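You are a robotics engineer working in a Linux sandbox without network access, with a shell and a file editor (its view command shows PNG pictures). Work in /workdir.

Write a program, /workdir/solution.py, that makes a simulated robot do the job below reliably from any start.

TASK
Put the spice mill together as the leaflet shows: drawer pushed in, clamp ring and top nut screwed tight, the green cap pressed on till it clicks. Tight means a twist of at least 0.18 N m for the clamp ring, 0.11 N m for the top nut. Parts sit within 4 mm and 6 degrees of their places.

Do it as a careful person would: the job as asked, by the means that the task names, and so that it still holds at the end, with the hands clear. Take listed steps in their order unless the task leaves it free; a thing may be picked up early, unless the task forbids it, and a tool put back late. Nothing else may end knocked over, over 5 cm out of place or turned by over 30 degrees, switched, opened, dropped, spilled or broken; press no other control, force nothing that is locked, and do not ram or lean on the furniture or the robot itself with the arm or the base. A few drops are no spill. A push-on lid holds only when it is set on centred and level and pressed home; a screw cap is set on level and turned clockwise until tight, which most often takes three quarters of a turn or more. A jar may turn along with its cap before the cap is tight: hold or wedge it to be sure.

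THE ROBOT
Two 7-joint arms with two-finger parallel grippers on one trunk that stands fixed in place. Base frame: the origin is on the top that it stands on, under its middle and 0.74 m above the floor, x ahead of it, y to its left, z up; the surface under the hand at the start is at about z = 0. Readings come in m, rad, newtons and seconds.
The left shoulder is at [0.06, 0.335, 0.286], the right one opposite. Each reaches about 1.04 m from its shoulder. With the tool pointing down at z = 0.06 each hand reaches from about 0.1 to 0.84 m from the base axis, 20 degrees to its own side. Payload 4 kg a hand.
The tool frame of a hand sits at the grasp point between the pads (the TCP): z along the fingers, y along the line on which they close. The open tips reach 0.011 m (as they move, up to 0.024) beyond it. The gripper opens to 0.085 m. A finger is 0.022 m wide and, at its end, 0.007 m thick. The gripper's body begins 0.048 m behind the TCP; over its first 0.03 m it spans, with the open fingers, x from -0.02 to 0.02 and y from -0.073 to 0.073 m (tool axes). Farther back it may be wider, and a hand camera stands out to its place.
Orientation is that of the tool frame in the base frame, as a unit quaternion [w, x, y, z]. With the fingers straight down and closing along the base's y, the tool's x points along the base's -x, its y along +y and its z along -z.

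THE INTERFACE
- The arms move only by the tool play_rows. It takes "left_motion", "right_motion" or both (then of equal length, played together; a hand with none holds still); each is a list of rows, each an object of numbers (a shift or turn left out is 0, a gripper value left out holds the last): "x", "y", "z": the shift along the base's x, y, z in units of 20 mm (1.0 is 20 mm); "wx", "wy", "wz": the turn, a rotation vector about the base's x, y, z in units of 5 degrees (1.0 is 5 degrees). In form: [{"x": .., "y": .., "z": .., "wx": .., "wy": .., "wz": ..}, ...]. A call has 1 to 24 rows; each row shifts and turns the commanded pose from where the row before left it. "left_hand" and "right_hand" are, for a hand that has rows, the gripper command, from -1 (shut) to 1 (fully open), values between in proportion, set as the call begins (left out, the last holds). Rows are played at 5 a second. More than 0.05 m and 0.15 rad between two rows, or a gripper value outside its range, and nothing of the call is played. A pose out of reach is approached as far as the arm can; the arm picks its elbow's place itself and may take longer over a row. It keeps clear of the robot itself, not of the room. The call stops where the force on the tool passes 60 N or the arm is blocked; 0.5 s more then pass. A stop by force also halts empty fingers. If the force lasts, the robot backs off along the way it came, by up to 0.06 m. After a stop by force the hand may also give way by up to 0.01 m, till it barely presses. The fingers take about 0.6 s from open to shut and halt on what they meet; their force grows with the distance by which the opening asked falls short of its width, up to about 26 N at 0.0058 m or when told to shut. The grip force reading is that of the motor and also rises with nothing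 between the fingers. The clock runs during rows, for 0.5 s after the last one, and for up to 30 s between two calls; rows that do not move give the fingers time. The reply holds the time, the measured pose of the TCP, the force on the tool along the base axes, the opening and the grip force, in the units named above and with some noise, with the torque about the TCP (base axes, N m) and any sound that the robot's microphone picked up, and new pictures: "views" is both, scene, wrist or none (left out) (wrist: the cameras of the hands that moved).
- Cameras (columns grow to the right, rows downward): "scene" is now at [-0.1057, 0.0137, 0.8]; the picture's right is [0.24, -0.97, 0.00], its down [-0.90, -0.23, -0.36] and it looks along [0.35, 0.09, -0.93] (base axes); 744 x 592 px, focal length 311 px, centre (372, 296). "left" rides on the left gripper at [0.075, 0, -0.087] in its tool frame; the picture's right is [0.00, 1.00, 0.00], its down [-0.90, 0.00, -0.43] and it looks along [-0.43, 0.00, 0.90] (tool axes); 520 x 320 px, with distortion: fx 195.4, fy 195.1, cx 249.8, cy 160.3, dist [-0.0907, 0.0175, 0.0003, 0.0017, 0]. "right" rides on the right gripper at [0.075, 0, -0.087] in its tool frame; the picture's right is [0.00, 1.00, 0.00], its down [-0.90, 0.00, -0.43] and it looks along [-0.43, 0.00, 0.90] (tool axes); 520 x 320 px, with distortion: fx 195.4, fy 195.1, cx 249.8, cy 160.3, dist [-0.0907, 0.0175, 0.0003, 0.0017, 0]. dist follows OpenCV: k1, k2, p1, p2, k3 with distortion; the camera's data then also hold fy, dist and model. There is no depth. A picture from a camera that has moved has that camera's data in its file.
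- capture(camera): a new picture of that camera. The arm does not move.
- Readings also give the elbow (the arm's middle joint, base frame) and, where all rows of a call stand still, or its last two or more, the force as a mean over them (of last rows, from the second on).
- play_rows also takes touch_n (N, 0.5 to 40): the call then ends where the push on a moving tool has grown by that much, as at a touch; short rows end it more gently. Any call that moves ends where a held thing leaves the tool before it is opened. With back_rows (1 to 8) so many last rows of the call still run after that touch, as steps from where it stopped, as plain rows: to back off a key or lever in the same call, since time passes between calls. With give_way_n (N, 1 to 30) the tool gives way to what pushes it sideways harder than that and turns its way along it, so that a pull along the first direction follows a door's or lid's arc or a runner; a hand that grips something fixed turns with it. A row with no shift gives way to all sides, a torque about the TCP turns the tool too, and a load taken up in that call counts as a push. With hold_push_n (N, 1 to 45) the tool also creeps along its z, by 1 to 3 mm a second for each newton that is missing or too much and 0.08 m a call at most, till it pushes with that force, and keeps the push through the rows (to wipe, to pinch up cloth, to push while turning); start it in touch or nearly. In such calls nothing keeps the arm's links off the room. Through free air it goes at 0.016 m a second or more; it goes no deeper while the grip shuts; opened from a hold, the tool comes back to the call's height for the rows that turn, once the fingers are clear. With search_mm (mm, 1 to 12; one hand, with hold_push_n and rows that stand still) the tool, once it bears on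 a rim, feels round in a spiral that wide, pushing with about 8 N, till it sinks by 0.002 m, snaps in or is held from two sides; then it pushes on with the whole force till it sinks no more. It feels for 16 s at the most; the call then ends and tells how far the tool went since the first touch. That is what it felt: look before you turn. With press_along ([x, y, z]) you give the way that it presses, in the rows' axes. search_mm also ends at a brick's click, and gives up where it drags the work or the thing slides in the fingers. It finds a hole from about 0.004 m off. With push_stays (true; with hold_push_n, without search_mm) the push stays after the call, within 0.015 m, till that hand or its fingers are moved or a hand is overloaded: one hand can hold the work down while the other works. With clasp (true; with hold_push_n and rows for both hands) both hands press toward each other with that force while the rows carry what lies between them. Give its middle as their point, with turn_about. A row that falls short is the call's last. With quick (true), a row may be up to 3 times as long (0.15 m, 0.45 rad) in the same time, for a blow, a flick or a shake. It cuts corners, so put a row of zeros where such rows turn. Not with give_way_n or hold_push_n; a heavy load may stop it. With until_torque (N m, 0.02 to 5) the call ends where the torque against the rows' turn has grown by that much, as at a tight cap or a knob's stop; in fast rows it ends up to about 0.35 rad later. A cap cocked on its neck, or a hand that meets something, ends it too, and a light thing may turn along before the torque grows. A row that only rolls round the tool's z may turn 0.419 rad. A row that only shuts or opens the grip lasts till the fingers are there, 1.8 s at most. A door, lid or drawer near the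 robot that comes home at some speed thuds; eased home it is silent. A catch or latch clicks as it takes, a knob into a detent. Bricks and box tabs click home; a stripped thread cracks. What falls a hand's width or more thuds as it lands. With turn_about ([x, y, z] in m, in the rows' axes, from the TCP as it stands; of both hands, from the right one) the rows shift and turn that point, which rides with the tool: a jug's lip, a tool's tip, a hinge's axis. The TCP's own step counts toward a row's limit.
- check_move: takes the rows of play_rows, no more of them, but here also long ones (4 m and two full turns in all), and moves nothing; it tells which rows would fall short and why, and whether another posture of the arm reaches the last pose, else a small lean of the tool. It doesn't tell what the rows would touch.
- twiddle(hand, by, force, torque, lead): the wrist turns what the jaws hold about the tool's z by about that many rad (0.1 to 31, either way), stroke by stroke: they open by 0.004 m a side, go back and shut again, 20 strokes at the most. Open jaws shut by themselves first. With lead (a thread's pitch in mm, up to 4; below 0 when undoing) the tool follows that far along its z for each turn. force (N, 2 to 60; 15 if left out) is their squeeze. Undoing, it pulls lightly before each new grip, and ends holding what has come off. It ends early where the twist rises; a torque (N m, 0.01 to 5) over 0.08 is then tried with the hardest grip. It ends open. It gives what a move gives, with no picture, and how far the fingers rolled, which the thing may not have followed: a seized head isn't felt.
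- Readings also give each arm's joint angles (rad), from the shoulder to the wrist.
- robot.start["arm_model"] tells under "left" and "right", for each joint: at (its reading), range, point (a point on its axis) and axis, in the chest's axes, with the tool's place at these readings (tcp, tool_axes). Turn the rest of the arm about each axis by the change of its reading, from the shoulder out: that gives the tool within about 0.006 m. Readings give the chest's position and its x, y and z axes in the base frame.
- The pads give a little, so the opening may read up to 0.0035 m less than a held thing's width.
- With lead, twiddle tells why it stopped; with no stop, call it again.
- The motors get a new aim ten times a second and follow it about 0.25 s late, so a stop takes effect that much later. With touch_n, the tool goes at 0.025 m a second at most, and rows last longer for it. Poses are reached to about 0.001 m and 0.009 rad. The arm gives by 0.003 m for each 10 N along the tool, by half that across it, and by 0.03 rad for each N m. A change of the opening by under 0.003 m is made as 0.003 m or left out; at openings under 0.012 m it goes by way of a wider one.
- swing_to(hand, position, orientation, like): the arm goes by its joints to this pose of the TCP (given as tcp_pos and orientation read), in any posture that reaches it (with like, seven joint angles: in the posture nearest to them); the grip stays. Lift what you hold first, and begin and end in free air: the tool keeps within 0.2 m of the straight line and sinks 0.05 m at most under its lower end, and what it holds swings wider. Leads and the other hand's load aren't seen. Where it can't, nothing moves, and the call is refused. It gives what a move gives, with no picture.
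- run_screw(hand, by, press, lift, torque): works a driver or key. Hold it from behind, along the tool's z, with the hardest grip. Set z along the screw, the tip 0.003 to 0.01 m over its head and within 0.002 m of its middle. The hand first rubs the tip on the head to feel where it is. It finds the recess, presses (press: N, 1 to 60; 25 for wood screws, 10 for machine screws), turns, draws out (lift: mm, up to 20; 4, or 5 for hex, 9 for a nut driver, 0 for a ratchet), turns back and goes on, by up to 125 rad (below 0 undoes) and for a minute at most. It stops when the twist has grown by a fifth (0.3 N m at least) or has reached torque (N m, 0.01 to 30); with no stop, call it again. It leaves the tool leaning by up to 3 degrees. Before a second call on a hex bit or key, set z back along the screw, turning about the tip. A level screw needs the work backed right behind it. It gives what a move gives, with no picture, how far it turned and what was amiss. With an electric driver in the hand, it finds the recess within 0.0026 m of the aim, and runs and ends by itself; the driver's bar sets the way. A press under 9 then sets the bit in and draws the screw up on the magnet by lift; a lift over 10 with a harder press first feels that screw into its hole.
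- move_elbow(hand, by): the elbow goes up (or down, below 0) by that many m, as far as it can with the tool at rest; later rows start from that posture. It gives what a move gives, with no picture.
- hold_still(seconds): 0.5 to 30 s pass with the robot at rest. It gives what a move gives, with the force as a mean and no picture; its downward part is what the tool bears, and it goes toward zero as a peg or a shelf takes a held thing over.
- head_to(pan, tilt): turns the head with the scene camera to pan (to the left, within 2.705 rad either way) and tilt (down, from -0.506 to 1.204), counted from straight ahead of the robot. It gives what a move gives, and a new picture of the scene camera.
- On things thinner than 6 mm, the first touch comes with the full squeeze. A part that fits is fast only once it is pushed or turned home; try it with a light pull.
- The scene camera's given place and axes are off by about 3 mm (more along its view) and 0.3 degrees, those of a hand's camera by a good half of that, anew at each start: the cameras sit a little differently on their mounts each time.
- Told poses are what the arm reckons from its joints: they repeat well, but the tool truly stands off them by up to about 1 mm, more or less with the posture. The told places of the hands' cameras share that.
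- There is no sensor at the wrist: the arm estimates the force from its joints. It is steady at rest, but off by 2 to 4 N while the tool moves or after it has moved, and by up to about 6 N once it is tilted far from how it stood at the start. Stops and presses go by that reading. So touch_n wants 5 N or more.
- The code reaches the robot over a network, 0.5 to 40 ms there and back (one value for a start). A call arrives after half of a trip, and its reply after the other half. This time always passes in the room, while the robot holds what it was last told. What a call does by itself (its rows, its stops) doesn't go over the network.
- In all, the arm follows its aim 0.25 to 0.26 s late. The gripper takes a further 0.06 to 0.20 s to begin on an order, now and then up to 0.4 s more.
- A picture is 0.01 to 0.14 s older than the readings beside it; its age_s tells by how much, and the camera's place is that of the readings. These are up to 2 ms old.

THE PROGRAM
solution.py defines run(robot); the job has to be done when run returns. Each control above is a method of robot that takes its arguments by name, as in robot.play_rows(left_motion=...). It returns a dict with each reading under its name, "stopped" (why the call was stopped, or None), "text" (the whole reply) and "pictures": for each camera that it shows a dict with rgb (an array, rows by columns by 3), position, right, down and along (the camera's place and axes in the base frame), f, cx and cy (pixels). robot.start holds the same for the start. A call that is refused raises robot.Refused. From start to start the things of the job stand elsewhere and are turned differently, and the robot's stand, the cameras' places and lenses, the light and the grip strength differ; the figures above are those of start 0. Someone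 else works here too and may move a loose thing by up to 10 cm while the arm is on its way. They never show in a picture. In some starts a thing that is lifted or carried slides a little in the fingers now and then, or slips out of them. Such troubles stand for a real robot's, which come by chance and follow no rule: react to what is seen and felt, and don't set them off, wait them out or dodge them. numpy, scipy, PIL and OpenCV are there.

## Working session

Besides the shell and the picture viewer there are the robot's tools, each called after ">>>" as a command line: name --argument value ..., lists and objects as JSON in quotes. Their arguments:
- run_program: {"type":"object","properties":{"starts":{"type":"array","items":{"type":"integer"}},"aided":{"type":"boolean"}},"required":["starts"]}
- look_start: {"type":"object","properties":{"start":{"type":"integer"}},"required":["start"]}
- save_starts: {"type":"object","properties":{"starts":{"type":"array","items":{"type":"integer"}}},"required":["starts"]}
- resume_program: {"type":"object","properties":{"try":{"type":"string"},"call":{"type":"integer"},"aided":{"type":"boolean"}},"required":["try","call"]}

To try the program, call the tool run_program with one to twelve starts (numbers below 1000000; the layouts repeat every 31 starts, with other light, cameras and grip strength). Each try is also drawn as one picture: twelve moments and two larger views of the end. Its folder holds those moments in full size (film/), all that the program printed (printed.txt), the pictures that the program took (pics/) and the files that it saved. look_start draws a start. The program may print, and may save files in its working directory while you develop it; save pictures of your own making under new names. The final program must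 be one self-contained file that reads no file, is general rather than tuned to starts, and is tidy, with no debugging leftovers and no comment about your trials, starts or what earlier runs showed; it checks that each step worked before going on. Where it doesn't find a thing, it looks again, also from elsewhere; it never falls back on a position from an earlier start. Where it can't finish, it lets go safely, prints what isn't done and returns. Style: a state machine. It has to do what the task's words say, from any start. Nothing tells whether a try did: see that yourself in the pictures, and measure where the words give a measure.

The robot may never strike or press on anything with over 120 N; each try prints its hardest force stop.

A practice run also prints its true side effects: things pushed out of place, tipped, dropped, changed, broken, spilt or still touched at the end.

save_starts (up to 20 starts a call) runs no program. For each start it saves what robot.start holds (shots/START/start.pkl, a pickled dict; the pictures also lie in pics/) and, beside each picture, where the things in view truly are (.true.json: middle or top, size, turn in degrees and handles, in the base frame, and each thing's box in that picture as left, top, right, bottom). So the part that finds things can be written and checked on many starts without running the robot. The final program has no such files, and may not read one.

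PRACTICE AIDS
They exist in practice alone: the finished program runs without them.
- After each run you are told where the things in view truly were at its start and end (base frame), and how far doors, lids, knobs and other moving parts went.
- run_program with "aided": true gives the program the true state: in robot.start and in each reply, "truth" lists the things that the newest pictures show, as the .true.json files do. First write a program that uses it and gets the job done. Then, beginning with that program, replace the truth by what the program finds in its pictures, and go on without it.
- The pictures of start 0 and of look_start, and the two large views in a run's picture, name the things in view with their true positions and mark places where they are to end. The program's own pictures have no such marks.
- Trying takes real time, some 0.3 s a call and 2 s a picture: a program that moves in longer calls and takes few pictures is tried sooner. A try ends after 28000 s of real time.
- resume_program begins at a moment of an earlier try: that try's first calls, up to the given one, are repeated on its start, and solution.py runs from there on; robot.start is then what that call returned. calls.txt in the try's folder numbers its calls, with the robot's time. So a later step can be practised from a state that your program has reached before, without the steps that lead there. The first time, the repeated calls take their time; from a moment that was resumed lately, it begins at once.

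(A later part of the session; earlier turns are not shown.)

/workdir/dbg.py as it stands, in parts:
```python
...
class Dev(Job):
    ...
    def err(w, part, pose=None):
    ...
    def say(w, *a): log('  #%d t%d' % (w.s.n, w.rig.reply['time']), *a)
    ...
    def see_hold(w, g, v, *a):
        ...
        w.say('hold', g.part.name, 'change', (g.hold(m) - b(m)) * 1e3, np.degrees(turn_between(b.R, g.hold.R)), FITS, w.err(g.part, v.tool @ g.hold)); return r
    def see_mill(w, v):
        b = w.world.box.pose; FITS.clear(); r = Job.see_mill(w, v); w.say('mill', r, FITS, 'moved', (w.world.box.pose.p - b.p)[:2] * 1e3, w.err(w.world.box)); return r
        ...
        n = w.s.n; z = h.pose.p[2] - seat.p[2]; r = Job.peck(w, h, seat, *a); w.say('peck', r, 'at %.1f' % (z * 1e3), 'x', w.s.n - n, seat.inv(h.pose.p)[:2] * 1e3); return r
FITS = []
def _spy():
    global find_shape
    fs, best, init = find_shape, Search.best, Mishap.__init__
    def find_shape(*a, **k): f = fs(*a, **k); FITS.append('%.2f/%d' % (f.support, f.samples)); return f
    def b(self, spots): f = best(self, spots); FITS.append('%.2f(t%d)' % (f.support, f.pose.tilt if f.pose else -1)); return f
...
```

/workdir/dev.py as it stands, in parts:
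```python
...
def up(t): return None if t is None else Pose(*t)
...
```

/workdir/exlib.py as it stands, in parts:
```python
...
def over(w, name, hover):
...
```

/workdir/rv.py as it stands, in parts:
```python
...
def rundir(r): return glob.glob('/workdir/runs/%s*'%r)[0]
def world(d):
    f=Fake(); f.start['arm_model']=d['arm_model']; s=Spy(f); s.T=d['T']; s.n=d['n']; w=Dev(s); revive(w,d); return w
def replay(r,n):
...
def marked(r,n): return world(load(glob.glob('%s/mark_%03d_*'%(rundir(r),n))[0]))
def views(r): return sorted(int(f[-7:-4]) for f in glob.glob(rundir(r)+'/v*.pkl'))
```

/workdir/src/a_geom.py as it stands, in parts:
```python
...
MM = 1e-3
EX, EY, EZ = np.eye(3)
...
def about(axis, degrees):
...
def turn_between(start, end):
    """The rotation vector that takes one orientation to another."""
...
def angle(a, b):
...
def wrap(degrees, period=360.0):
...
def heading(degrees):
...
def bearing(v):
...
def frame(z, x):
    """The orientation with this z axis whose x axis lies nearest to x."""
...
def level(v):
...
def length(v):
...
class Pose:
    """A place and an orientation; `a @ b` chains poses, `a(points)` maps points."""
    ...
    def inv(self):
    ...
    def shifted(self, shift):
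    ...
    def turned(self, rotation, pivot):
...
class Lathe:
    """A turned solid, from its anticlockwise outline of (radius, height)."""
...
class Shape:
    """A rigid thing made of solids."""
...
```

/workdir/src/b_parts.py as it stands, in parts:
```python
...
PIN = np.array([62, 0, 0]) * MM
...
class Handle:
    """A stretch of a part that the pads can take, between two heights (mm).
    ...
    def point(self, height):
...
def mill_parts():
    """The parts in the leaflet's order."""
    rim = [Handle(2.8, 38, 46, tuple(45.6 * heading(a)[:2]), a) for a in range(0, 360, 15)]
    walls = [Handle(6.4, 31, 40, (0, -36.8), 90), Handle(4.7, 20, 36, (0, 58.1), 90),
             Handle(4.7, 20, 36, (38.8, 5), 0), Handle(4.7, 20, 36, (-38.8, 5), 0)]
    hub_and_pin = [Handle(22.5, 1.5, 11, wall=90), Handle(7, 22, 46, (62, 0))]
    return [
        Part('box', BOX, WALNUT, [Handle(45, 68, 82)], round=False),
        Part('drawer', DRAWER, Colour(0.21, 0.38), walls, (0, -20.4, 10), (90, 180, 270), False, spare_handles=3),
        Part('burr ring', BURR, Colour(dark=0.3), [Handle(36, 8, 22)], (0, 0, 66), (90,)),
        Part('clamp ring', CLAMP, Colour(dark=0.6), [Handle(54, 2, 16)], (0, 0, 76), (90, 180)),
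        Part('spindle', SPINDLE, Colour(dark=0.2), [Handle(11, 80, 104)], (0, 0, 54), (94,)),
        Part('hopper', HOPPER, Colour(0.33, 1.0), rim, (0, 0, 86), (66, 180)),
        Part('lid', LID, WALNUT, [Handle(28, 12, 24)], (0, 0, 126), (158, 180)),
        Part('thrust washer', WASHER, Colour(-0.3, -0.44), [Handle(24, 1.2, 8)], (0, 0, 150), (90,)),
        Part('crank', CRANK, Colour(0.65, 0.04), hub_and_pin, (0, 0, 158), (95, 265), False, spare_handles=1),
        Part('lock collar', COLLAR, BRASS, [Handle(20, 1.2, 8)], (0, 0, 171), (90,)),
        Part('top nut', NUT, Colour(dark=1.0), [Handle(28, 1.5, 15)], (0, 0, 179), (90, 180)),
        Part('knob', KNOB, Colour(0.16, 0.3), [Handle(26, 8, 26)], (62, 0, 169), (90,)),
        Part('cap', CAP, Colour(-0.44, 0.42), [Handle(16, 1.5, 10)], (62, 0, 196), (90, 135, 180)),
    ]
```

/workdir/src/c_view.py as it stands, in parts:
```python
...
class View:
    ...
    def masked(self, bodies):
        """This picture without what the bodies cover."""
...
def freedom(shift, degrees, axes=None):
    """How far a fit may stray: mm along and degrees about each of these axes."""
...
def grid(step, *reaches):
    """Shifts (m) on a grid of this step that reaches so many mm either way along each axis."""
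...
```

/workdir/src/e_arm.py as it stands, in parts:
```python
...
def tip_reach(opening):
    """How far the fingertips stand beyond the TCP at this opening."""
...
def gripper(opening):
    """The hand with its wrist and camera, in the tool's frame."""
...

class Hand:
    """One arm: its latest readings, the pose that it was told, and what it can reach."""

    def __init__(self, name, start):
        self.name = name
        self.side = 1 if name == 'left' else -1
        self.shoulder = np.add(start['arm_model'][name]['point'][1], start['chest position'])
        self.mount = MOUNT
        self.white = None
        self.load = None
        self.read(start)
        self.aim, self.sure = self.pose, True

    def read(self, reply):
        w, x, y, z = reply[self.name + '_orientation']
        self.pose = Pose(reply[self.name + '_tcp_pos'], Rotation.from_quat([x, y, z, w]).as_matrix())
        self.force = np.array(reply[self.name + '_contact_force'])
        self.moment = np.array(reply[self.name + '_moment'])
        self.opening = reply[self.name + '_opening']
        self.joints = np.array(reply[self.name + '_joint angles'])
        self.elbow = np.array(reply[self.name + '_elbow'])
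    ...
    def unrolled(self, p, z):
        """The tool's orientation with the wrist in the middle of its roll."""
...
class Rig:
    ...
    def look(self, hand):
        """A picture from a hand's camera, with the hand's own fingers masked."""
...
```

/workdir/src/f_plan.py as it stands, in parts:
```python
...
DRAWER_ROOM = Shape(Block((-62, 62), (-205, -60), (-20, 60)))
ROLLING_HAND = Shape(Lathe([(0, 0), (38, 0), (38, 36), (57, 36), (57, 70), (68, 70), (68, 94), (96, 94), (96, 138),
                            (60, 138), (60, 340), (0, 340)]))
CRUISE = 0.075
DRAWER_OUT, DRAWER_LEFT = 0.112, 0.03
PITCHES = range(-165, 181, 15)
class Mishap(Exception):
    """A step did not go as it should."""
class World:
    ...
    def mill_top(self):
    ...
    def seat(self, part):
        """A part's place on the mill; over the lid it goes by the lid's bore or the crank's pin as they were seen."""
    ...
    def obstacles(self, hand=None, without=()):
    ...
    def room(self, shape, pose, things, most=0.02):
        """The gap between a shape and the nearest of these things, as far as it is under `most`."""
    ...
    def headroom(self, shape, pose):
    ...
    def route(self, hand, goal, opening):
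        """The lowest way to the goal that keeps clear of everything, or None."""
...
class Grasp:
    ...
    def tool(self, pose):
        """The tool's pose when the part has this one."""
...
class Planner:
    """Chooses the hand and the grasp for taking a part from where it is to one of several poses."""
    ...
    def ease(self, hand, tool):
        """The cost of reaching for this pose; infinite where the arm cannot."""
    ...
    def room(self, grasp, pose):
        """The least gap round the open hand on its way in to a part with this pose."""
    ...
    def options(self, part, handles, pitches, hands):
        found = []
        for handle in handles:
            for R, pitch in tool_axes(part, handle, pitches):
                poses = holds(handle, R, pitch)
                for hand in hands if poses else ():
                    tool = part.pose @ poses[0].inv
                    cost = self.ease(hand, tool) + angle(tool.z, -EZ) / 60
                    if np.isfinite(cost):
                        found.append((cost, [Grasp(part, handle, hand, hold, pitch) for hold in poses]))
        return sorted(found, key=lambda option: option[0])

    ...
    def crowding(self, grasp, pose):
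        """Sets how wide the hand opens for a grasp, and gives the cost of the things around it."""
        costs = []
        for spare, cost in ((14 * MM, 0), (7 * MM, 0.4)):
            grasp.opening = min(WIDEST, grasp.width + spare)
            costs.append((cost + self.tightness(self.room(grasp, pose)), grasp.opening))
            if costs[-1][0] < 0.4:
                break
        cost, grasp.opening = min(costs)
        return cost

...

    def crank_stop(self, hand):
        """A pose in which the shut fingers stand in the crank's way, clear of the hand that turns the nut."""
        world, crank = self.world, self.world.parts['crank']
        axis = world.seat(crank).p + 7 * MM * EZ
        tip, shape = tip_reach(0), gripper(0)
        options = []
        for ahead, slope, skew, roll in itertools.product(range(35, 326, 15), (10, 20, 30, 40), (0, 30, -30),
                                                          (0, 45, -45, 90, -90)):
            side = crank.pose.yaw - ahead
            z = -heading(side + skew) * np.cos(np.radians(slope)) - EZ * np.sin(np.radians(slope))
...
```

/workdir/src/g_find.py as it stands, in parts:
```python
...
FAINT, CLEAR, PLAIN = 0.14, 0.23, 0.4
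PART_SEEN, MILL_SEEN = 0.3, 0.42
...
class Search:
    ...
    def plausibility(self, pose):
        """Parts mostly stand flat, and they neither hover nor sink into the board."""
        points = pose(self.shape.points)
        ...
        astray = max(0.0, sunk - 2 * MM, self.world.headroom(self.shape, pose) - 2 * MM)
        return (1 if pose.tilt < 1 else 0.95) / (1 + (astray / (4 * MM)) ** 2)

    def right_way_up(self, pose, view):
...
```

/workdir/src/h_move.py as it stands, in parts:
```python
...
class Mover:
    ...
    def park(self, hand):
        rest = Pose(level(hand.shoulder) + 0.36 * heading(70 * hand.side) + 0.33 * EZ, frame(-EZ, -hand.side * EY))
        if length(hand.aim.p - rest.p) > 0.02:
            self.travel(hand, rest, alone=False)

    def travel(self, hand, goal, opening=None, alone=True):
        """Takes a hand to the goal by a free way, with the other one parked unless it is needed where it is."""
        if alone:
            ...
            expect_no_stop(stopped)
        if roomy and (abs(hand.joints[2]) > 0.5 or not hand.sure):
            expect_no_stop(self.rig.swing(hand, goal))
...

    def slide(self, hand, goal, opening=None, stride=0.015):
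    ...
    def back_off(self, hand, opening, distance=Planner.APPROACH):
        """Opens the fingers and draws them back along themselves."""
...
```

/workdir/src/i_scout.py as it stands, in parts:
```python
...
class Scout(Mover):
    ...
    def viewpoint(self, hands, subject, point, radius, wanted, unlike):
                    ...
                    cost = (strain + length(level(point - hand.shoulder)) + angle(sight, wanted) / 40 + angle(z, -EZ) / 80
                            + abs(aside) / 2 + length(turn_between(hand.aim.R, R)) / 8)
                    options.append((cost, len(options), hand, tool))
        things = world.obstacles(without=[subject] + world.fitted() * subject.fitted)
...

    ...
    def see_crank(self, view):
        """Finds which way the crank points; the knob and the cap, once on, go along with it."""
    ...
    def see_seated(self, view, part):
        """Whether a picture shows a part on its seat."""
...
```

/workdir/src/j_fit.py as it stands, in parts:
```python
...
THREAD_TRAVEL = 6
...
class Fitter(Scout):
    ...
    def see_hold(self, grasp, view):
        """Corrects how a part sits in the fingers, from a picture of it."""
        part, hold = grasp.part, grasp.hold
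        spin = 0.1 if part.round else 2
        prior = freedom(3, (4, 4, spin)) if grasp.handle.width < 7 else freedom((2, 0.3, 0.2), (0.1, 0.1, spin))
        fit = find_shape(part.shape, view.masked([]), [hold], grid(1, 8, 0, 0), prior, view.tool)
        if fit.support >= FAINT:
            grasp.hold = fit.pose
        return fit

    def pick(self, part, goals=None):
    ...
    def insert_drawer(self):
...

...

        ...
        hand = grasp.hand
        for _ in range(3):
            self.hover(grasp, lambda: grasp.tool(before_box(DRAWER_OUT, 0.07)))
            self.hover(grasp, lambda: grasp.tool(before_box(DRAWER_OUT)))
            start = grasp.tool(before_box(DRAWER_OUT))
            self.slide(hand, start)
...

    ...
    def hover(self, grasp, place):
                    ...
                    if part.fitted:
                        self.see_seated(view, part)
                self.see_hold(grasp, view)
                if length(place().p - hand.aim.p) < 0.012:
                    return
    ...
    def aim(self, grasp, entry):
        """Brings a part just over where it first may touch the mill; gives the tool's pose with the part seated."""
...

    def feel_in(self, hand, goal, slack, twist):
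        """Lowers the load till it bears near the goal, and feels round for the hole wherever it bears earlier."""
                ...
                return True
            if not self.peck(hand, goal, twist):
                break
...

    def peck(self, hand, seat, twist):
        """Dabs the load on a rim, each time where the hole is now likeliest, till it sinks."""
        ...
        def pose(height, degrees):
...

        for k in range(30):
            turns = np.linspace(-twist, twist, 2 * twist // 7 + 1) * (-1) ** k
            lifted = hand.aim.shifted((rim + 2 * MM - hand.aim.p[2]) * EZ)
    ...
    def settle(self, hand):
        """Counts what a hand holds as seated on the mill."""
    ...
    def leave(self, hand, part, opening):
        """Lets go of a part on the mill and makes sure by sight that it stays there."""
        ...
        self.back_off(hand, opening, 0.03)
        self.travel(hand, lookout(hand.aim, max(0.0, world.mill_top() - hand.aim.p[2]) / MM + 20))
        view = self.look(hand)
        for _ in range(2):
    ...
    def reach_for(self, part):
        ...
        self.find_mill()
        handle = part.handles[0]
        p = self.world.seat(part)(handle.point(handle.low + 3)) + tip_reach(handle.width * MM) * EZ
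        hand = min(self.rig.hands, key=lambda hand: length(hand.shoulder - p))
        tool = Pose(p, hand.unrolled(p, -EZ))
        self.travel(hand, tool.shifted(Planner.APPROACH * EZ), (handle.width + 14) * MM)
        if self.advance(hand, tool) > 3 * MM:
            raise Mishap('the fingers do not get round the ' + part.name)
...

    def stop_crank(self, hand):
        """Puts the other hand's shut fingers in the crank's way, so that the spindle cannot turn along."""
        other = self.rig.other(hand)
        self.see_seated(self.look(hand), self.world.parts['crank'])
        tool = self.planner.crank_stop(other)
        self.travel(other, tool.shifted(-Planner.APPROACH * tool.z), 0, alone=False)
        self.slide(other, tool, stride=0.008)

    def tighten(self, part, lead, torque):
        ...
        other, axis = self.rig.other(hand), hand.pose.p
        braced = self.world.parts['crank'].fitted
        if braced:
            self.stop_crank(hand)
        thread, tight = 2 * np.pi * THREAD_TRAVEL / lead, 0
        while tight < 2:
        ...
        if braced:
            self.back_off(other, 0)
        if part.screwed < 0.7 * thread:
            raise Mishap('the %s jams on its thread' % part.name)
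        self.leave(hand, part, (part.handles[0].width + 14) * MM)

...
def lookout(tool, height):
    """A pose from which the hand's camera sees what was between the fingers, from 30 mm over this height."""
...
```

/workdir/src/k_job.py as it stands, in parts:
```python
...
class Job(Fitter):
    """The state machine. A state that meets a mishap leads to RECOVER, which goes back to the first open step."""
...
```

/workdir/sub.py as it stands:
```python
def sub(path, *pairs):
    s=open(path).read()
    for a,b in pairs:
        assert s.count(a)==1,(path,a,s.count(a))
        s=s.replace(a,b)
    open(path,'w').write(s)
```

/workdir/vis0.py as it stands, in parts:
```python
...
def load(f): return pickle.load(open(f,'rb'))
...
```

```bash
cd /workdir; cat > t.py <<'E'
from rv import *
for n in views('029_start8'):
    d=load('runs/029_start8/v%03d.pkl'%n); h=d['world']['hands'][d['hand']]
    if n in (141,242,351) or (h[3] and h[3][0]=='drawer'):
        t=d['world']['T']['mill drawer']; tool=up(d['tool'])
        print(n, tool.inv(np.array(t['centre']))*1e3, t['tilt'], round(wrap(t['yaw']-tool.yaw),1), h[5])
print(t)
E
python3 t.py; sed -n '1,75p' runs/029_start2/joints.txt | cut -c1-130
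```

```text
141 [  0.7 -37.5  36.8] 0 -0.2 0.0067
144 [  0.1 -36.5  42.5] 3 -0.2 0.0067
146 [  0.1 -36.   42.6] 4 -0.3 0.0067
149 [  0.9 -36.4  42.9] 5 0.5 0.0067
152 [  0.7 -36.5  42.9] 5 0.0 0.0067
154 [  0.7 -36.1  42.7] 4 0.5 0.0067
157 [  0.1 -35.5  43.2] 4 -0.1 0.0072
160 [  0.7 -36.   43.1] 4 -0.0 0.0072
162 [  0.8 -36.   42.5] 2 0.3 0.0072
165 [  0.7 -35.8  43.5] 3 0.5 0.0072
242 [  0.7 -37.2  34.9] 1 0.3 0.0067
245 [  0.9 -37.   40.8] 3 -0.2 0.0067
247 [  1.3 -36.7  40.3] 1 0.5 0.0067
250 [  1.1 -36.2  41.6] 2 0.3 0.0067
253 [  0.7 -36.3  41.1] 2 0.4 0.0067
255 [  1.6 -36.9  41.1] 1 -0.2 0.0067
258 [  0.9 -36.9  41.9] 2 0.3 0.0072
261 [  0.9 -36.2  41.8] 2 -0.1 0.0072
263 [  1.  -36.6  41.4] 2 -0.1 0.0072
266 [  1.  -36.8  41.2] 2 0.1 0.0072
351 [ -4.4 -37.2  35.8] 1 -0.5 0.0067
355 [ -4.1 -36.9  35. ] 1 -0.4 0.0067
357 [ -4.3 -37.3  35.5] 2 0.1 0.0067
360 [ -4.8 -37.4  35.4] 2 0.1 0.0067
{'name': 'mill drawer', 'centre': [0.271, 0.023, 0.048], 'size': [0.098, 0.121, 0.04], 'yaw': -104.0, 'tilt': 2, 'foot_top_z': [0.026, 0.07]}
1 3.9 3 play l 13 [179.2 672.5 329.9] [-123   19  -70   93   18   81  142] [0.5 0.1 0.9] 0.085 
2 8.4 8 swin l 0 [180.2 672.8 330.2] [-73   8  -3  94   0  79 160] [ 0.1 -0.4  0.5] 0.085 
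3 11.9 12 play r 14 [ 181.4 -673.1  329.7] [-106   12  -43   93    8   79  152] [ 0.  -0.3 -0.8] 0.085 
4 14.6 14 swin r 0 [ 181.  -673.3  330. ] [-72   8  -1  94   0  78 161] [ 0.1  0.  -0.9] 0.085 
6 19.0 21 play l 5 [319.9 591.5 199.6] [-54  16 -10 109   3  55 132] [ 0.5  0.  -0.2] 0.085 
7 19.7 23 play l 1 [319.9 591.4 199.5] [-54  16 -10 109   3  55 132] [ 1.3 -0.2  0.5] 0.085 
8 21.0 25 play l 3 [319.7 481.  199.7] [-44   8 -15 120   3  52 117] [ 0.7 -1.6  0.5] 0.085 
9 21.7 27 play l 1 [319.6 481.8 199.6] [-44   8 -15 120   3  52 118] [ 0.7 -1.5  0.5] 0.085 
10 23.0 29 play l 3 [319.1 371.  200.2] [-31   3 -23 126   2  52  97] [-0.2 -1.4  0.4] 0.085 
11 23.7 30 play l 1 [319.2 371.6 200. ] [-31   3 -23 126   2  52  97] [-0.2 -1.3  0.3] 0.085 
12 25.6 33 play l 3 [320.  262.3 200.2] [-16   5 -32 125   3  52  72] [ 1.2  0.2 -0.4] 0.085 
13 27.8 35 swin l 0 [319.6 263.1 200.2] [ 12   3  -2 125   0  52  76] [ 0.9 -0.3  0.1] 0.085 
14 29.2 38 play l 1 [319.8 261.5 200.2] [ 12   3  -2 125   0  52  75] [ 0.5 -0.1  0.7] 0.085 
15 30.6 40 play l 3 [319.8 150.7 199.9] [ 25  10 -10 118   2  52  53] [-0.2  0.1  0.1] 0.085 
16 31.3 42 play l 1 [319.7 151.7 199.4] [ 25  10 -10 118   2  52  53] [ 0.3  0.6 -1. ] 0.085 
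17 35.6 47 play l 15 [180.4 672.3 330.9] [-32   8  46  95  -6  79 168] [ 0.1 -0.7 -0.9] 0.085 
18 39.1 52 swin l 0 [179.5 673.  329.9] [-71   8   0  94   0  79 161] [ 0.9 -0.8 -0.9] 0.085 
19 41.4 54 play r 9 [ 319.9 -336.9  199.9] [-33   4 -33 126   3  51  89] [1.1 0.7 0.4] 0.085 
20 43.6 58 swin r 0 [ 320.  -338.3  200.1] [ -9   2  -7 127   0  51  92] [1.2 0.8 0.2] 0.085 
21 44.3 60 play r 1 [ 319.9 -338.3  200. ] [ -9   2  -7 127   0  51  92] [1.1 0.8 0.2] 0.085 
22 46.2 62 play r 3 [ 321.  -229.   199.6] [  5   5 -17 124   2  51  67] [-0.1 -1.3 -1.2] 0.085 
23 47.7 64 play r 1 [ 319.6 -227.9  199.7] [  5   5 -17 124   2  51  67] [-0.3 -1.1 -1.3] 0.085 
24 49.0 67 play r 3 [ 319.9 -117.4  199.9] [ 20  13 -23 115   7  54  44] [-0.1  0.9 -0.8] 0.085 
25 49.7 69 play r 1 [ 319.8 -118.1  200.2] [ 20  13 -23 115   7  53  44] [-0.3  0.8 -0.8] 0.085 
26 51.0 71 play r 3 [319.9  -7.6 200.1] [ 33  23 -24 101  11  58  28] [ 0.   0.6 -0.1] 0.085 
27 51.7 73 play r 1 [319.9  -7.5 200. ] [ 33  23 -24 101  11  58  28] [-0.2  0.4 -0.1] 0.085 
28 53.0 75 play r 3 [319.9 102.4 199.6] [ 45  34 -23  83  14  66  20] [-0.3 -0.1 -0.8] 0.085 
29 53.7 78 play r 1 [320.  101.8 200. ] [ 45  34 -23  83  14  66  20] [-0.4 -0.1 -1.1] 0.085 
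30 89.1 146 play r 24 [ 185.4 -642.4  324.4] [-38   4  33 100  -2  77 159] [-0.9 -1.1 -1.2] 0.085 
31 89.8 148 play r 1 [ 180.4 -673.2  330.3] [-41   8  35  95  -4  79 166] [-0.2  0.1 -0.1] 0.085 
32 91.9 150 swin r 0 [ 181.3 -672.8  329.8] [-67   8   4  94  -1  79 161] [-0.1  0.8 -0.8] 0.085 
33 96.7 156 play l 20 [277.7  74.2 223.5] [  9  15 -49 111  13  59  17] [0.1 0.2 0.5] 0.085 
34 99.5 160 swin l 0 [277.2  74.8 224.1] [ 48  10  -2 113   0  58  30] [-0.2  0.6 -0.1] 0.085 
35 100.2 161 play l 1 [277.2  74.8 224. ] [ 48  10  -2 113   0  58  30] [-0.2  0.6 -0.1] 0.085 
36 102.9 164 play l 6 [171.7 142.5 154.5] [ 49   3 -10 138   1  40  59] [ 1.  -1.   0.3] 0.085 
37 103.7 166 play l 1 [171.7 142.6 154.7] [ 49   3 -10 138   1  40  59] [ 0.7 -0.6  0.9] 0.085 
38 109.3 172 play l 22 [180.1 672.7 330.4] [-16  12  68  95 -11  80 175] [ 0.3 -1.4 -0.5] 0.085 
39 113.0 175 swin l 0 [179.6 673.1 329.7] [-70   8   2  94   0  79 161] [ 0.1 -0.5  1.5] 0.085 
40 118.3 180 play r 24 [334.5  82.9 173. ] [ 32  39 -43  87  28  65  78] [-0.4  0.3 -0.8] 0.085 
41 119.5 181 play r 3 [354.6 177.2 154.4] [ 42  51 -38  66  30  73  76] [-0.5  0.2  0.4] 0.085 
42 121.8 183 swin r 0 [354.5 177.2 155.3] [59 45 -2 67  2 68 94] [ 0.  -0.8 -1.2] 0.085 
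43 122.5 184 play r 1 [354.5 177.  154.8] [58 45 -2 67  2 68 94] [-0.2 -1.  -1.1] 0.085 
44 128.2 188 play r 24 [ 200.1 -579.   310.9] [ -8  -5  49 109   4  74 149] [-0.6 -0.5 -0.1] 0.085 
45 129.4 190 play r 3 [ 181.3 -673.6  330.5] [-22  11  59  95  -9  80 172] [ 0.2  0.1 -0.5] 0.085 
46 132.7 192 swin r 0 [ 180.8 -673.5  330.5] [-68   8   4  94   0  79 161] [-0.4 -0.3 -0.4] 0.085 
47 138.3 199 play l 24 [277.   33.5 171.2] [ 37  39 -41  94  30  83   5] [ 0.  -0.5  1.4] 0.085 
48 139.0 200 play l 1 [280.1   7.1 164.9] [ 41  43 -39  88  30  85   1] [ 0.3 -0.9  0.8] 0.085 
49 141.7 204 swin l 0 [280.3   6.8 166.1] [66 36  4 89  9 78 23] [ 0.5 -0.5  0.2] 0.085 
50 142.4 206 play l 1 [280.4   7.  165.9] [66 36  4 89  9 78 23] [ 0.6 -0.7  0.3] 0.085 
51 145.3 210 play l 11 [336.9  72.4 165.5] [ 44  34  18  95 -22  77  -9] [-0.5  0.1  1.6] 0.085 
52 146.0 212 play l 1 [336.8  72.4 165.5] [ 44  34  18  94 -21  77  -9] [-0.6  0.1  1.6] 0.085 
53 152.2 222 play l 18 [278.6  62.6 147.6] [ 41  19 -12 119   6  43  92] [ 1.  -0.7  1.1] 0.0593 
54 154.5 226 play l 9 [279.   63.3 103. ] [ 42  24 -11 122   8  34  90] [ 0.  -0.2  2.6] 0.0593 
55 156.1 230 play l 1 [278.7  63.6 103. ] [ 42  24 -11 122   8  35  89] [0.3 2.5 2.8] 0.0445 
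56 157.2 234 play l 3 [278.9  63.4 138.6] [ 41  20 -12 119   6  41  91] [ 0.8 -1.  -4.5] 0.0441 
57 160.4 241 play l 13 [320.3   1.6 123.5] [ 61  28  14 108  -9  45   3] [ 0.  -0.7 -5.2] 0.0441 
58 162.8 246 play l 8 [320.1   2.5 104.6] [ 61  30  13 109 -10  42   3] [ 0.  -1.7 -3.7] 0.0441 stopped in row 8 (left hand): the 
59 163.7 248 play l 1 [321.    1.8 105.2] [ 61  30  13 109 -10  42   3] [-0.6 -0.3  1. ] 0.0589 
60 165.0 250 play l 4 [320.4   2.2 150.1] [ 61  26  14 106  -8  50   2] [0.3 0.5 0.8] 0.0589 
61 168.1 253 play l 13 [320.6   2.  163.2] [ 80  28  41 106 -22  55 -88] [-0.7  0.8  1. ] 0.0846 
62 170.6 256 swin l 0 [320.8   3.8 162.1] [  52   24    1  105   -1   51 -109] [ 0.7 -0.9  0.4] 0.0846 
63 171.3 258 play l 1 [320.8   3.7 161.9] [  52   24    1  105   -1   51 -109] [ 0.8 -1.   0.4] 0.0846 
64 174.7 262 play l 14 [320.7   3.1 162.2] [ 33  27 -26 104  15  52 -14] [-0.3 -0.8  0.2] 0.0846 
65 175.4 264 play l 1 [320.8   3.  162.2] [ 33  27 -26 104  15  52 -14] [-0.2 -0.8  0.3] 0.0846 
66 178.8 268 play l 14 [320.5   4.  162.1] [ 15  36 -56 104  35  59  77] [0.2 0.5 0.7] 0.0846 
67 182.1 271 swin l 0 [321.    4.  161.9] [ 52  24   1 105   0  51 110] [ 0.3 -0.1  1. ] 0.0846 
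68 182.8 273 play l 1 [320.9   3.9 161.9] [ 52  24   1 105   0  51 110] [ 0.3 -0.1  1. ] 0.0846 
69 188.4 280 play l 21 [180.6 672.8 329.7] [-18  12  65  96 -11  80 174] [1.1 0.8 1.1] 0.0846 
70 191.9 284 swin l 0 [180.5 671.8 330. ] [-68   7   3  94  -1  78 161] [-0.1 -1.2 -0.2] 0.0846 
71 196.8 291 play r 21 [319.6   2.5 162.3] [ 23  32 -43 103  26  56  86] [-0.7 -0.3 -0.2] 0.085 
72 199.4 294 swin r 0 [319.9   2.9 161.9] [ 52  25   1 103   0  52 111] [-1.4 -0.4 -1.1] 0.085 
73 200.1 296 play r 1 [320.2   3.1 162. ] [ 52  25   1 103   0  52 111] [-1.4 -0.4 -1. ] 0.085 
74 203.5 300 play r 14 [320.6   2.9 161.8] [ 72  26  28 105 -15  53  15] [-0.6  0.3  0.1] 0.085 
75 204.2 303 play r 1 [320.4   2.5 161.7] [ 72  26  28 105 -15  53  15] [-0.8  0.3  0.2] 0.085 
76 207.6 306 play r 14 [319.6   2.9 161.9] [ 90  34  57 105 -32  60 -78] [-1.1  0.5 -0.4] 0.085 
```

```bash
cd /workdir; cat > /tmp/e.py <<'E'
import sys; sys.path.insert(0,'/workdir')
from sub import sub
sub('src/b_parts.py',
("""    walls = [Handle(6.4, 31, 40, (0, -36.8), 90), Handle(4.7, 20, 36, (0, 58.1), 90),
             Handle(4.7, 20, 36, (38.8, 5), 0), Handle(4.7, 20, 36, (-38.8, 5), 0)]
""","""    walls = [Handle(6.4, 21, 40, (21.5, -36.8), 90), Handle(6.4, 21, 40, (-21.5, -36.8), 90),
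             Handle(4.7, 14, 36, (0, 58.1), 90), Handle(4.7, 14, 36, (38.8, 5), 0), Handle(4.7, 14, 36, (-38.8, 5), 0)]
"""))
sub('src/e_arm.py',
('''class Hand:
    """One arm''','''def rolling_gripper(opening):
    """The room that the hand takes as it rolls about its fingers' axis."""
    drums = {(np.hypot(*np.abs(block.span[:2]).max(1)) / MM, *block.span[2] / MM) for block in gripper(opening).solids}
    return Shape(*[Lathe([(0, low), (radius, low), (radius, high), (0, high)]) for radius, low, high in drums])


class Hand:
    """One arm'''),
("""        self.aim, self.sure = self.pose, True

""","""        self.aim, self.sure = self.pose, True
        aside = level(self.shoulder) + 0.36 * heading(70 * self.side) + 0.33 * EZ
        self.rest = Pose(aside, self.unrolled(aside, -EZ) @ about(EZ, 40 * self.side))

    @property
    def resting(self):
        return length(self.aim.p - self.rest.p) < 0.02

"""))
sub('src/h_move.py',
("""        rest = Pose(level(hand.shoulder) + 0.36 * heading(70 * hand.side) + 0.33 * EZ, frame(-EZ, -hand.side * EY))
        if length(hand.aim.p - rest.p) > 0.02:
            self.travel(hand, rest, alone=False)
""","""        if not hand.resting:
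            self.travel(hand, hand.rest, alone=False)
"""),
("if roomy and (abs(hand.joints[2]) > 0.5 or not hand.sure):","if roomy and ((abs(hand.joints[2]) > 0.5 and goal is not hand.rest) or not hand.sure):"))
sub('src/i_scout.py',
("""                            + abs(aside) / 2 + length(turn_between(hand.aim.R, R)) / 8)
""","""                            + abs(aside) / 2 + length(turn_between(hand.aim.R, R)) / 8 + 0.5 * hand.resting)
"""))
sub('src/g_find.py',
("""        return (1 if pose.tilt < 1 else 0.95) / (1 + (astray / (4 * MM)) ** 2)
""","""        propped = 1 < pose.tilt < 45 and points[:, 2].min() > 4 * MM
        return (1 if pose.tilt < 1 else 0.6 if propped else 0.95) / (1 + (astray / (4 * MM)) ** 2)
"""),
('''"""Parts mostly stand flat, and they neither hover nor sink into the board."""''','''"""Parts mostly stand flat or lean from the board to the table; they neither hover nor sink in."""'''))
s=open('src/f_plan.py').read()
i=s.index('    def crank_stop(self, hand):')
s=s[:i]+'''    def crank_stops(self):
        """Poses, with their costs, in which shut fingers stand in the crank's way."""
        crank = self.world.parts['crank']
        axis = self.world.seat(crank).p + 7 * MM * EZ
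        for ahead in range(35, 326, 15):
            side = crank.pose.yaw - ahead
            for cost, R in slanting(side + 180):
                yield cost + ahead / 1000, Pose(axis + PIN[0] * heading(side) - (tip_reach(0) - 10 * MM) * R[:, 2], R)

    def box_stops(self):
        """Poses, with their costs, in which shut fingers stand by a corner of the box, where it would swing out."""
        for quarter in range(4):
            side = self.world.box.pose @ Pose(R=about(EZ, 90 * quarter))
            inward = side.R[:, 1]
            for cost, R in slanting(bearing(inward)):
                tool = Pose(side([0.044, -0.062, 0.059]) - tip_reach(0) * R[:, 2], R)
                yield cost, tool.shifted(inward * (-0.062 - side.inv(tool(gripper(0).points))[:, 1].max()))

    def stop(self, hand, stops, turning):
        """The best of these stops for a hand, clear of the other one, which is `turning` the part in this grasp."""
        world, shape = self.world, gripper(0)
        things = world.obstacles(without=[world.box, world.parts['drawer']])
        things.append((rolling_gripper(turning.opening), turning.tool(world.seat(turning.part))))
        ways = [(cost, [tool.shifted(-back * tool.z) for back in (0, self.APPROACH)]) for cost, tool in stops]
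        strains = [max(hand.strain(tool) for tool in way) for _, way in ways]
        for strain, (_, way) in sorted(zip(strains, ways), key=lambda option: option[0] + option[1][0]):
            if strain < 1 and all(min(world.room(shape, tool, things), world.headroom(shape, tool)) > 0.006 for tool in way):
                return way[0]
        raise Mishap('the %s hand cannot hold the mill against the twist' % hand.name)


def slanting(course):
    """Orientations of the tool, with their costs, that point about this way (degrees) and somewhat down."""
    for slope, skew, roll in itertools.product((10, 20, 30, 40), (0, 30, -30), (0, 45, -45, 90, -90)):
        z = heading(course + skew) * np.cos(np.radians(slope)) - EZ * np.sin(np.radians(slope))
        yield abs(skew) / 100 + abs(roll) / 300, frame(z, EZ) @ about(EZ, roll)
'''
i=s.index('ROLLING_HAND ='); j=s.index('CRUISE =')
s=s[:i]+s[j:]
s=s.replace("cost = self.ease(hand, tool) + angle(tool.z, -EZ) / 60\n","cost = self.ease(hand, tool) + angle(tool.z, -EZ) / 60 + 0.2 * hand.resting\n")
open('src/f_plan.py','w').write(s)
E
python3 /tmp/e.py; cat runs/029_start2/joints.txt | sed -n '160,180p' | cut -c1-200
```

```text
161 421.8 663 play r 1 [160.4  85.9  34.4] [ 76  39  -1 110   1  31  12] [ 0.1 -0.1 -0.9] 0.0538 
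162 423.0 665 play r 3 [160.   85.7  69.9] [ 76  35  -1 109   1  37  12] [-1.3 -0.7 -2.2] 0.0538 
163 425.2 668 play r 8 [293.9 -22.2 152.2] [ 62  22  12 111  -7  47  -1] [-1.4  0.5 -1.2] 0.0538 
164 425.9 670 play r 1 [294.  -22.3 152. ] [ 62  22  12 112  -6  47  -1] [-1.5  0.5 -1.4] 0.0538 
165 427.2 672 play r 3 [319.7   3.2 133.7] [ 60  28  12 106  -8  47   1] [-1.   1.3 -1.5] 0.0538 
166 427.9 672 play r 1 [319.9   3.3 125.6] [ 60  28  12 107  -8  46   1] [-0.5  1.3 -0.8] 0.0538 
167 430.5 678 play r 10 [319.2   2.8 116.5] [ 60  29  11 107  -8  44   1] [-0.9  0.4  0. ] 0.0538 stopped in row 10 (right hand): the force on the tool changed by as much as was asked; the commanded p
168 465.5 778 twid r 0 [319.3   2.4 113.8] [  79   33   40  109  -28   48 -135] [-0.9 -0.6 -0.2] 0.0683 fingers rolled: 9.006 | strokes: 4
169 466.2 781 play r 1 [319.3   2.4 113.7] [  79   33   40  109  -28   48 -135] [-0.8 -0.6 -0.1] 0.0683 
170 510.6 923 twid r 0 [319.2   3.1 111.5] [  73   31   30  109  -22   45 -118] [ 0.   0.  -1.1] 0.0683 fingers rolled: 9.006 | strokes: 4
171 511.3 925 play r 1 [319.4   2.3 111.5] [  73   32   30  108  -21   45 -118] [ 0.2 -0.2 -1.3] 0.0683 
172 525.5 968 twid r 0 [320.    3.1 111.3] [  74   32   31  108  -22   46 -123] [-0.8 -0.7 -1.1] 0.0675 fingers rolled: 0.838 | strokes: 2 | stopped: the twist at the wrist rose to the torque asked fo
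173 526.2 969 play r 1 [318.8   3.3 111. ] [  74   32   31  108  -22   46 -123] [-0.4 -0.7 -0.8] 0.0675 
174 537.7 1005 twid r 0 [319.9   1.6 111.2] [  74   32   32  109  -23   46 -125] [-0.5  0.5 -0.8] 0.0667 fingers rolled: 0.017 | strokes: 2 | stopped: the twist at the wrist rose to the torque asked f
175 538.4 1006 play r 1 [319.1   3.1 111.5] [  74   32   32  109  -23   46 -126] [-0.7  0.  -0.9] 0.0663 
176 539.1 1007 play r 1 [319.1   3.  111.5] [  74   32   32  109  -23   46 -126] [-0.7  0.2 -1. ] 0.0663 
177 540.0 1009 play r 2 [318.9   2.6 141.8] [  76   29   34  107  -20   50 -128] [-1.  -0.1 -1.3] 0.0667 
178 540.9 1012 play r 2 [322.6  38.  192.3] [  78   28   35   96  -18   61 -133] [-0.6  0.3 -0.9] 0.0667 
179 543.1 1016 swin r 0 [323.4  37.2 191.3] [  55   26    1   96   -1   59 -149] [-1.6  0.6 -1.1] 0.0663 
180 543.8 1019 play r 1 [323.2  37.3 191.1] [  55   26    1   96   -1   59 -149] [-1.7  0.6 -1.3] 0.0663 
```

```bash
cd /workdir; cat > /tmp/e.py <<'E'
import sys; sys.path.insert(0,'/workdir')
from sub import sub
sub('src/f_plan.py',
('''    def stop(self, hand, stops, turning):
        """The best of these stops for a hand, clear of the other one, which is `turning` the part in this grasp."""
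        world, shape = self.world, gripper(0)
        things = world.obstacles(without=[world.box, world.parts['drawer']])
        things.append((rolling_gripper(turning.opening), turning.tool(world.seat(turning.part))))
''','''    def over(self, hand, part):
        """The tool's pose with the fingers round a part on its seat."""
        handle = part.handles[0]
        p = self.world.seat(part)(handle.point(handle.low)) + tip_reach(handle.width * MM) * EZ
        return Pose(p, hand.unrolled(p, -EZ))

    def stop(self, hand, part):
        """Where a hand keeps the mill from turning along, clear of the other one as that screws this part down."""
        world, shape = self.world, gripper(0)
        stops = self.crank_stops() if world.parts['crank'].fitted else self.box_stops()
        things = world.obstacles(without=[world.box, world.parts['drawer']])
        things.append((rolling_gripper(part.handles[0].width * MM + SPARE), self.over(hand, part)))
'''),
("for spare, cost in ((14 * MM, 0), (7 * MM, 0.4)):","for spare, cost in ((SPARE, 0), (SPARE / 2, 0.4)):"),
("CRUISE = 0.075\n","CRUISE, SPARE = 0.075, 0.014\n"))
sub('src/j_fit.py',
('''        """Corrects how a part sits in the fingers, from a picture of it."""
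        part, hold = grasp.part, grasp.hold
        spin = 0.1 if part.round else 2
        prior = freedom(3, (4, 4, spin)) if grasp.handle.width < 7 else freedom((2, 0.3, 0.2), (0.1, 0.1, spin))
        fit = find_shape(part.shape, view.masked([]), [hold], grid(1, 8, 0, 0), prior, view.tool)
        if fit.support >= FAINT:
            grasp.hold = fit.pose
        return fit
''','''        """Finds where a part sits between the fingers while it still stands."""
        part = grasp.part
        prior = freedom((2, 0.3, 0.2), (1 if grasp.handle.width < 7 else 0.1, 0.1, 0.1 if part.round else 2))
        fit = find_shape(part.shape, view.masked([]), [grasp.hold], grid(1, 8, 0, 0), prior, view.tool)
        if fit.support >= FAINT:
            grasp.hold = fit.pose

    def see_slide(self, grasp, view):
        """Notes it if a part has slid down between the fingers, or sags."""
        part, hold, pads = grasp.part, grasp.hold, tip_reach(grasp.width) * EZ
        lever = level(hold(part.shape.middle))
        poses, prior = [hold], freedom((0.1, 0.3, 3), 0.1)
        if length(lever) > 0.012:
            poses = [hold.turned(about(np.cross(lever, EZ), sag), pads) for sag in range(-2, 13, 2)]
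            prior = freedom((0.5, 0.5, 3), (3, 3, 0.1 if part.round else 1))
        fit = find_shape(part.shape, view.masked([]), poses, grid(1, 0, 0, 8) + 4 * MM * EZ, prior, view.tool)
        moved = np.linalg.norm(fit.pose(part.shape.points) - hold(part.shape.points), axis=1).max()
        if fit.support >= PART_SEEN and moved > 1.5 * MM:
            grasp.hold = fit.pose
'''),
("""                        self.see_seated(view, part)
                self.see_hold(grasp, view)
""","""                        self.see_seated(view, part)
                self.see_slide(grasp, view)
"""),
("""        for _ in range(3):
            seated = self.aim(grasp, entry)
            if self.feel_in(hand, seated.shifted(rest * MM * EZ), slack * MM, twist):
""","""        for dabs in (6, 15, 30, 30):
            seated = self.aim(grasp, entry)
            if self.feel_in(hand, seated.shifted(rest * MM * EZ), slack * MM, twist, dabs):
"""),
("def feel_in(self, hand, goal, slack, twist):","def feel_in(self, hand, goal, slack, twist, dabs):"),
("self.peck(hand, goal, twist):","self.peck(hand, goal, twist, dabs):"),
("def peck(self, hand, seat, twist):","def peck(self, hand, seat, twist, dabs):"),
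("        for k in range(30):\n","        for k in range(dabs):\n"),
("""        self.travel(hand, lookout(hand.aim, max(0.0, world.mill_top() - hand.aim.p[2]) / MM + 20))
""","""        tool = hand.aim if abs(hand.roll(hand.aim)) < 120 else Pose(hand.aim.p, hand.unrolled(hand.aim.p, -EZ))
        self.travel(hand, lookout(tool, max(0.0, world.mill_top() - tool.p[2]) / MM + 20))
"""),
("""        handle = part.handles[0]
        p = self.world.seat(part)(handle.point(handle.low + 3)) + tip_reach(handle.width * MM) * EZ
        hand = min(self.rig.hands, key=lambda hand: length(hand.shoulder - p))
        tool = Pose(p, hand.unrolled(p, -EZ))
        self.travel(hand, tool.shifted(Planner.APPROACH * EZ), (handle.width + 14) * MM)
""","""        hand = min(self.rig.hands, key=lambda hand: length(hand.shoulder - part.middle))
        tool = self.planner.over(hand, part).shifted(THREAD_TRAVEL / 2 * MM * EZ)
        self.travel(hand, tool.shifted(Planner.APPROACH * EZ), part.handles[0].width * MM + SPARE)
"""),
('''    def stop_crank(self, hand):
        """Puts the other hand's shut fingers in the crank's way, so that the spindle cannot turn along."""
        other = self.rig.other(hand)
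        self.see_seated(self.look(hand), self.world.parts['crank'])
        tool = self.planner.crank_stop(other)
        self.travel(other, tool.shifted(-Planner.APPROACH * tool.z), 0, alone=False)
        self.slide(other, tool, stride=0.008)
''','''    def brace(self, hand, part):
        """Puts a hand's shut fingers in the way of the box or the crank, which would turn along with the part."""
        tool = self.planner.stop(hand, part)
        self.travel(hand, tool.shifted(-Planner.APPROACH * tool.z), 0, alone=False)
        self.slide(hand, tool, stride=0.008)
'''),
("""        braced = self.world.parts['crank'].fitted
        if braced:
            self.stop_crank(hand)
""","""        if self.world.parts['crank'].fitted:
            self.see_crank(self.look(hand))
        self.brace(other, part)
"""),
("""        if braced:
            self.back_off(other, 0)
""","""        self.back_off(other, 0)
"""),
("self.leave(hand, part, (part.handles[0].width + 14) * MM)","self.leave(hand, part, part.handles[0].width * MM + SPARE)"))
sub('dbg.py',
("""    def see_mill(w, v):""","""    def see_slide(w, g, v):
        m = g.part.shape.middle; b = g.hold; FITS.clear(); Job.see_slide(w, g, v)
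        w.say('slide', g.part.name, 'change' if b is not g.hold else 'kept', (LAST[0].pose(m) - b(m)) * 1e3, np.degrees(turn_between(b.R, LAST[0].pose.R)), FITS, w.err(g.part, v.tool @ g.hold))
    def brace(w, h, p): Job.brace(w, h, p); w.say('brace', h.name, w.world.box.pose.inv(h.pose.p) * 1e3, h.pose.z, 'F', h.force)
    def see_mill(w, v):"""),
("FITS = []\n","FITS = []; LAST = [0]\n"),
("f = fs(*a, **k); FITS","f = LAST[0] = fs(*a, **k); FITS"))
E
python3 /tmp/e.py; cat > t.py <<'E'
from rv import *
for r,ns in (('029_start8',(144,146,152,245,247,355,357,392,432)),('029_start2',(93,95,135,164))):
  for n in ns:
    w,v,h=replay(r,n)
    w.see_slide(h.load,v)
for r,n in (('029_start8',435),('029_start2',167)):
    w=marked(r,n); h=next(h for h in w.rig.hands if h.load); w.settle(h); o=w.rig.other(h); t=time.time()
    tool=w.planner.stop(o,w.world.parts['clamp ring']); print(o.name,w.world.box.pose.inv(tool.p)*1e3,tool.z,o.roll(tool),o.strain(tool),time.time()-t)
    print(w.world.route(o,tool.shifted(-.045*tool.z),0.085) is not None)
E
sed -i 's/^def world(d):/def world(d):\n    for h in d["hands"].values(): pass/' rv.py; python3 t.py
```

```text
  #144 t0 slide drawer change [-0.1  1.1  5.5] [-3.3  0.  -0.1] ['0.66/378'] at [170 -25 108] tilt 3/3 err [-0.5 -0.2  0.3] yaw 0.2
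  #146 t0 slide drawer change [-0.3  1.1  0.6] [-3.3 -0.4 -0. ] ['0.46/377'] at [170 -24  47] tilt 3/4 err [ 1.2 -1.1  5.9] yaw -0.2
  #152 t0 slide drawer change [-0.2  1.1  0.9] [-3.4 -0.3 -0.2] ['0.46/392'] at [175 -24 113] tilt 4/5 err [ 0.3 -0.6  5.6] yaw -0.6
  #245 t0 slide drawer change [-0.   0.5  6.4] [-2.2 -0.1  0.1] ['0.66/372'] at [192 -24 106] tilt 2/3 err [-0.5  0.1 -0.6] yaw 0.1
  #247 t0 slide drawer change [-0.6  0.6  3. ] [-2.6  0.4 -0.4] ['0.60/378'] at [193 -23  44] tilt 3/1 err [-0.5 -0.3  0.8] yaw -0.2
  #355 t0 slide drawer change [-0.3 -0.5  1.6] [ 1.3 -0.1  0.2] ['0.66/426'] at [193  43 111] tilt 1/1 err [ 1.   0.2 -2.2] yaw 0.3
  #357 t0 slide drawer kept [-0.1 -0.1  0.3] [ 0.1  0.1 -0. ] ['0.63/427'] at [192  43  46] tilt 0/2 err [ 0.8  0.2 -1.7] yaw -0.4
  #392 t0 slide burr ring kept [-0.  -0.  -0.1] [ 0. -0.  0.] ['0.59/136'] at [303 -19 135] tilt 0/0 err [ 0.2 -0.  -0.2]
  #432 t0 slide clamp ring kept [-0.  -0.   0.1] [0. 0. 0.] ['0.44/260'] at [303 -20 138] tilt 0/0 err [-0.3 -0.3 -0.4]
  #93 t0 slide drawer change [ 0.1  0.2 -1.1] [-1.7 -0.2 -0.1] ['0.63/376'] at [294 132 114] tilt 2/0 err [0.  0.  0.8] yaw 0.2
  #95 t0 slide drawer change [ 0.1  0.3 -0.9] [-1.1 -0.1 -0. ] ['0.64/374'] at [295 132  48] tilt 1/1 err [0.9 0.1 0.8] yaw 0.3
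  #135 t0 slide burr ring kept [ 0.   0.1 -0.1] [-0. -0.  0.] ['0.56/186'] at [296 -23 133] tilt 0/0 err [-0.1  0.7 -0. ]
  #164 t0 slide clamp ring kept [-0.   0.   0.1] [-0.  0. -0.] ['0.40/267'] at [294 -22 138] tilt 0/0 err [ 0.2 -0.1 -0.4]
  RAISE the left hand cannot hold the mill against the twistTraceback (most recent call last):
  File "/workdir/t.py", line 8, in <module>
    tool=w.planner.stop(o,w.world.parts['clamp ring']); print(o.name,w.world.box.pose.inv(tool.p)*1e3,tool.z,o.roll(tool),o.strain(tool),time.time()-t)
  File "all.py", line 1254, in stop
rv.Mishap: the left hand cannot hold the mill against the twist
```

```bash
cd /workdir; cat > t.py <<'E'
from rv import *
for r,n in (('029_start8',435),('029_start2',167)):
    w=marked(r,n); h=next(h for h in w.rig.hands if h.load); w.settle(h); o=w.rig.other(h); t=time.time(); W=w.world; part=W.parts['clamp ring']
    things=W.obstacles(without=[W.box,W.parts['drawer']]); roll=[(rolling_gripper(0.068),w.planner.over(o,part))]
    rows=[]
    for c,tool in w.planner.box_stops():
        s=max(o.strain(tool),o.strain(tool.shifted(-.045*tool.z)))
        rows.append((s,c,W.box.pose.inv(tool.p)*1e3,np.round(tool.z*10),W.room(gripper(0),tool,things)*1e3,W.room(gripper(0),tool,roll)*1e3,W.headroom(gripper(0),tool)*1e3))
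    for r in sorted(rows,key=lambda r:r[0])[:12]: print('%.2f %.2f %s %s %.0f %.0f %.0f'%r)
    print(sum(r[0]<1 for r in rows), W.box.pose.p, W.box.pose.yaw)
E
python3 t.py
```

```text
0.00 0.15 [ 44.  -87.9  63.2] [10. -3. -2.] -50 20 15
0.00 0.30 [ 44.  -87.1  63.2] [10. -3. -2.] -56 18 11
0.00 0.45 [ 56.  -89.1  63.2] [ 9.  3. -2.] -43 20 15
0.00 0.60 [ 56.  -89.   63.2] [ 9.  3. -2.] -26 20 11
0.00 0.15 [ 44.  -88.8  67.3] [ 9. -2. -3.] -50 20 31
0.00 0.30 [ 44.  -87.2  67.3] [ 9. -2. -3.] -56 18 26
0.00 0.45 [ 55.4 -88.7  67.3] [ 9.  2. -3.] -43 20 31
0.00 0.60 [ 55.4 -88.8  67.3] [ 9.  2. -3.] -26 20 26
0.00 0.45 [ 54.5 -87.7  71.1] [ 8.  2. -5.] -44 20 47
0.00 0.60 [ 54.5 -88.   71.1] [ 8.  2. -5.] -26 20 43
0.00 0.45 [ 53.3 -86.5  74.6] [ 7.  2. -6.] -44 15 50
0.00 0.60 [ 53.3 -86.6  74.6] [ 7.  2. -6.] -27 17 52
61 [0.3 0.  0. ] -104.71025198248363
0.00 0.45 [ 32.  -89.1  63.2] [-3. -9. -2.] -38 20 15
0.00 0.60 [ 32.  -89.   63.2] [-3. -9. -2.] -37 18 11
0.00 0.45 [ 32.6 -88.7  67.3] [-3. -9. -3.] -35 9 30
0.00 0.60 [ 32.6 -88.8  67.3] [-3. -9. -3.] -35 19 26
0.00 0.45 [ 33.5 -87.7  71.1] [-3. -8. -5.] -6 -4 47
0.00 0.60 [ 33.5 -88.   71.1] [-3. -8. -5.] 5 13 42
0.00 0.15 [87.9 44.  63.2] [10.  2. -2.] -20 20 15
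0.00 0.30 [87.1 44.  63.2] [10.  2. -2.] -2 18 11
0.00 0.45 [88.2 32.  63.2] [ 9. -3. -2.] -38 20 15
0.00 0.60 [89.  32.  63.2] [ 9. -3. -2.] -55 18 11
0.00 0.15 [88.8 44.  67.3] [ 9.  2. -3.] -20 20 30
0.00 0.30 [87.2 44.  67.3] [ 9.  2. -3.] -2 18 26
63 [0.3 0.  0. ] -169.20116778215166
```

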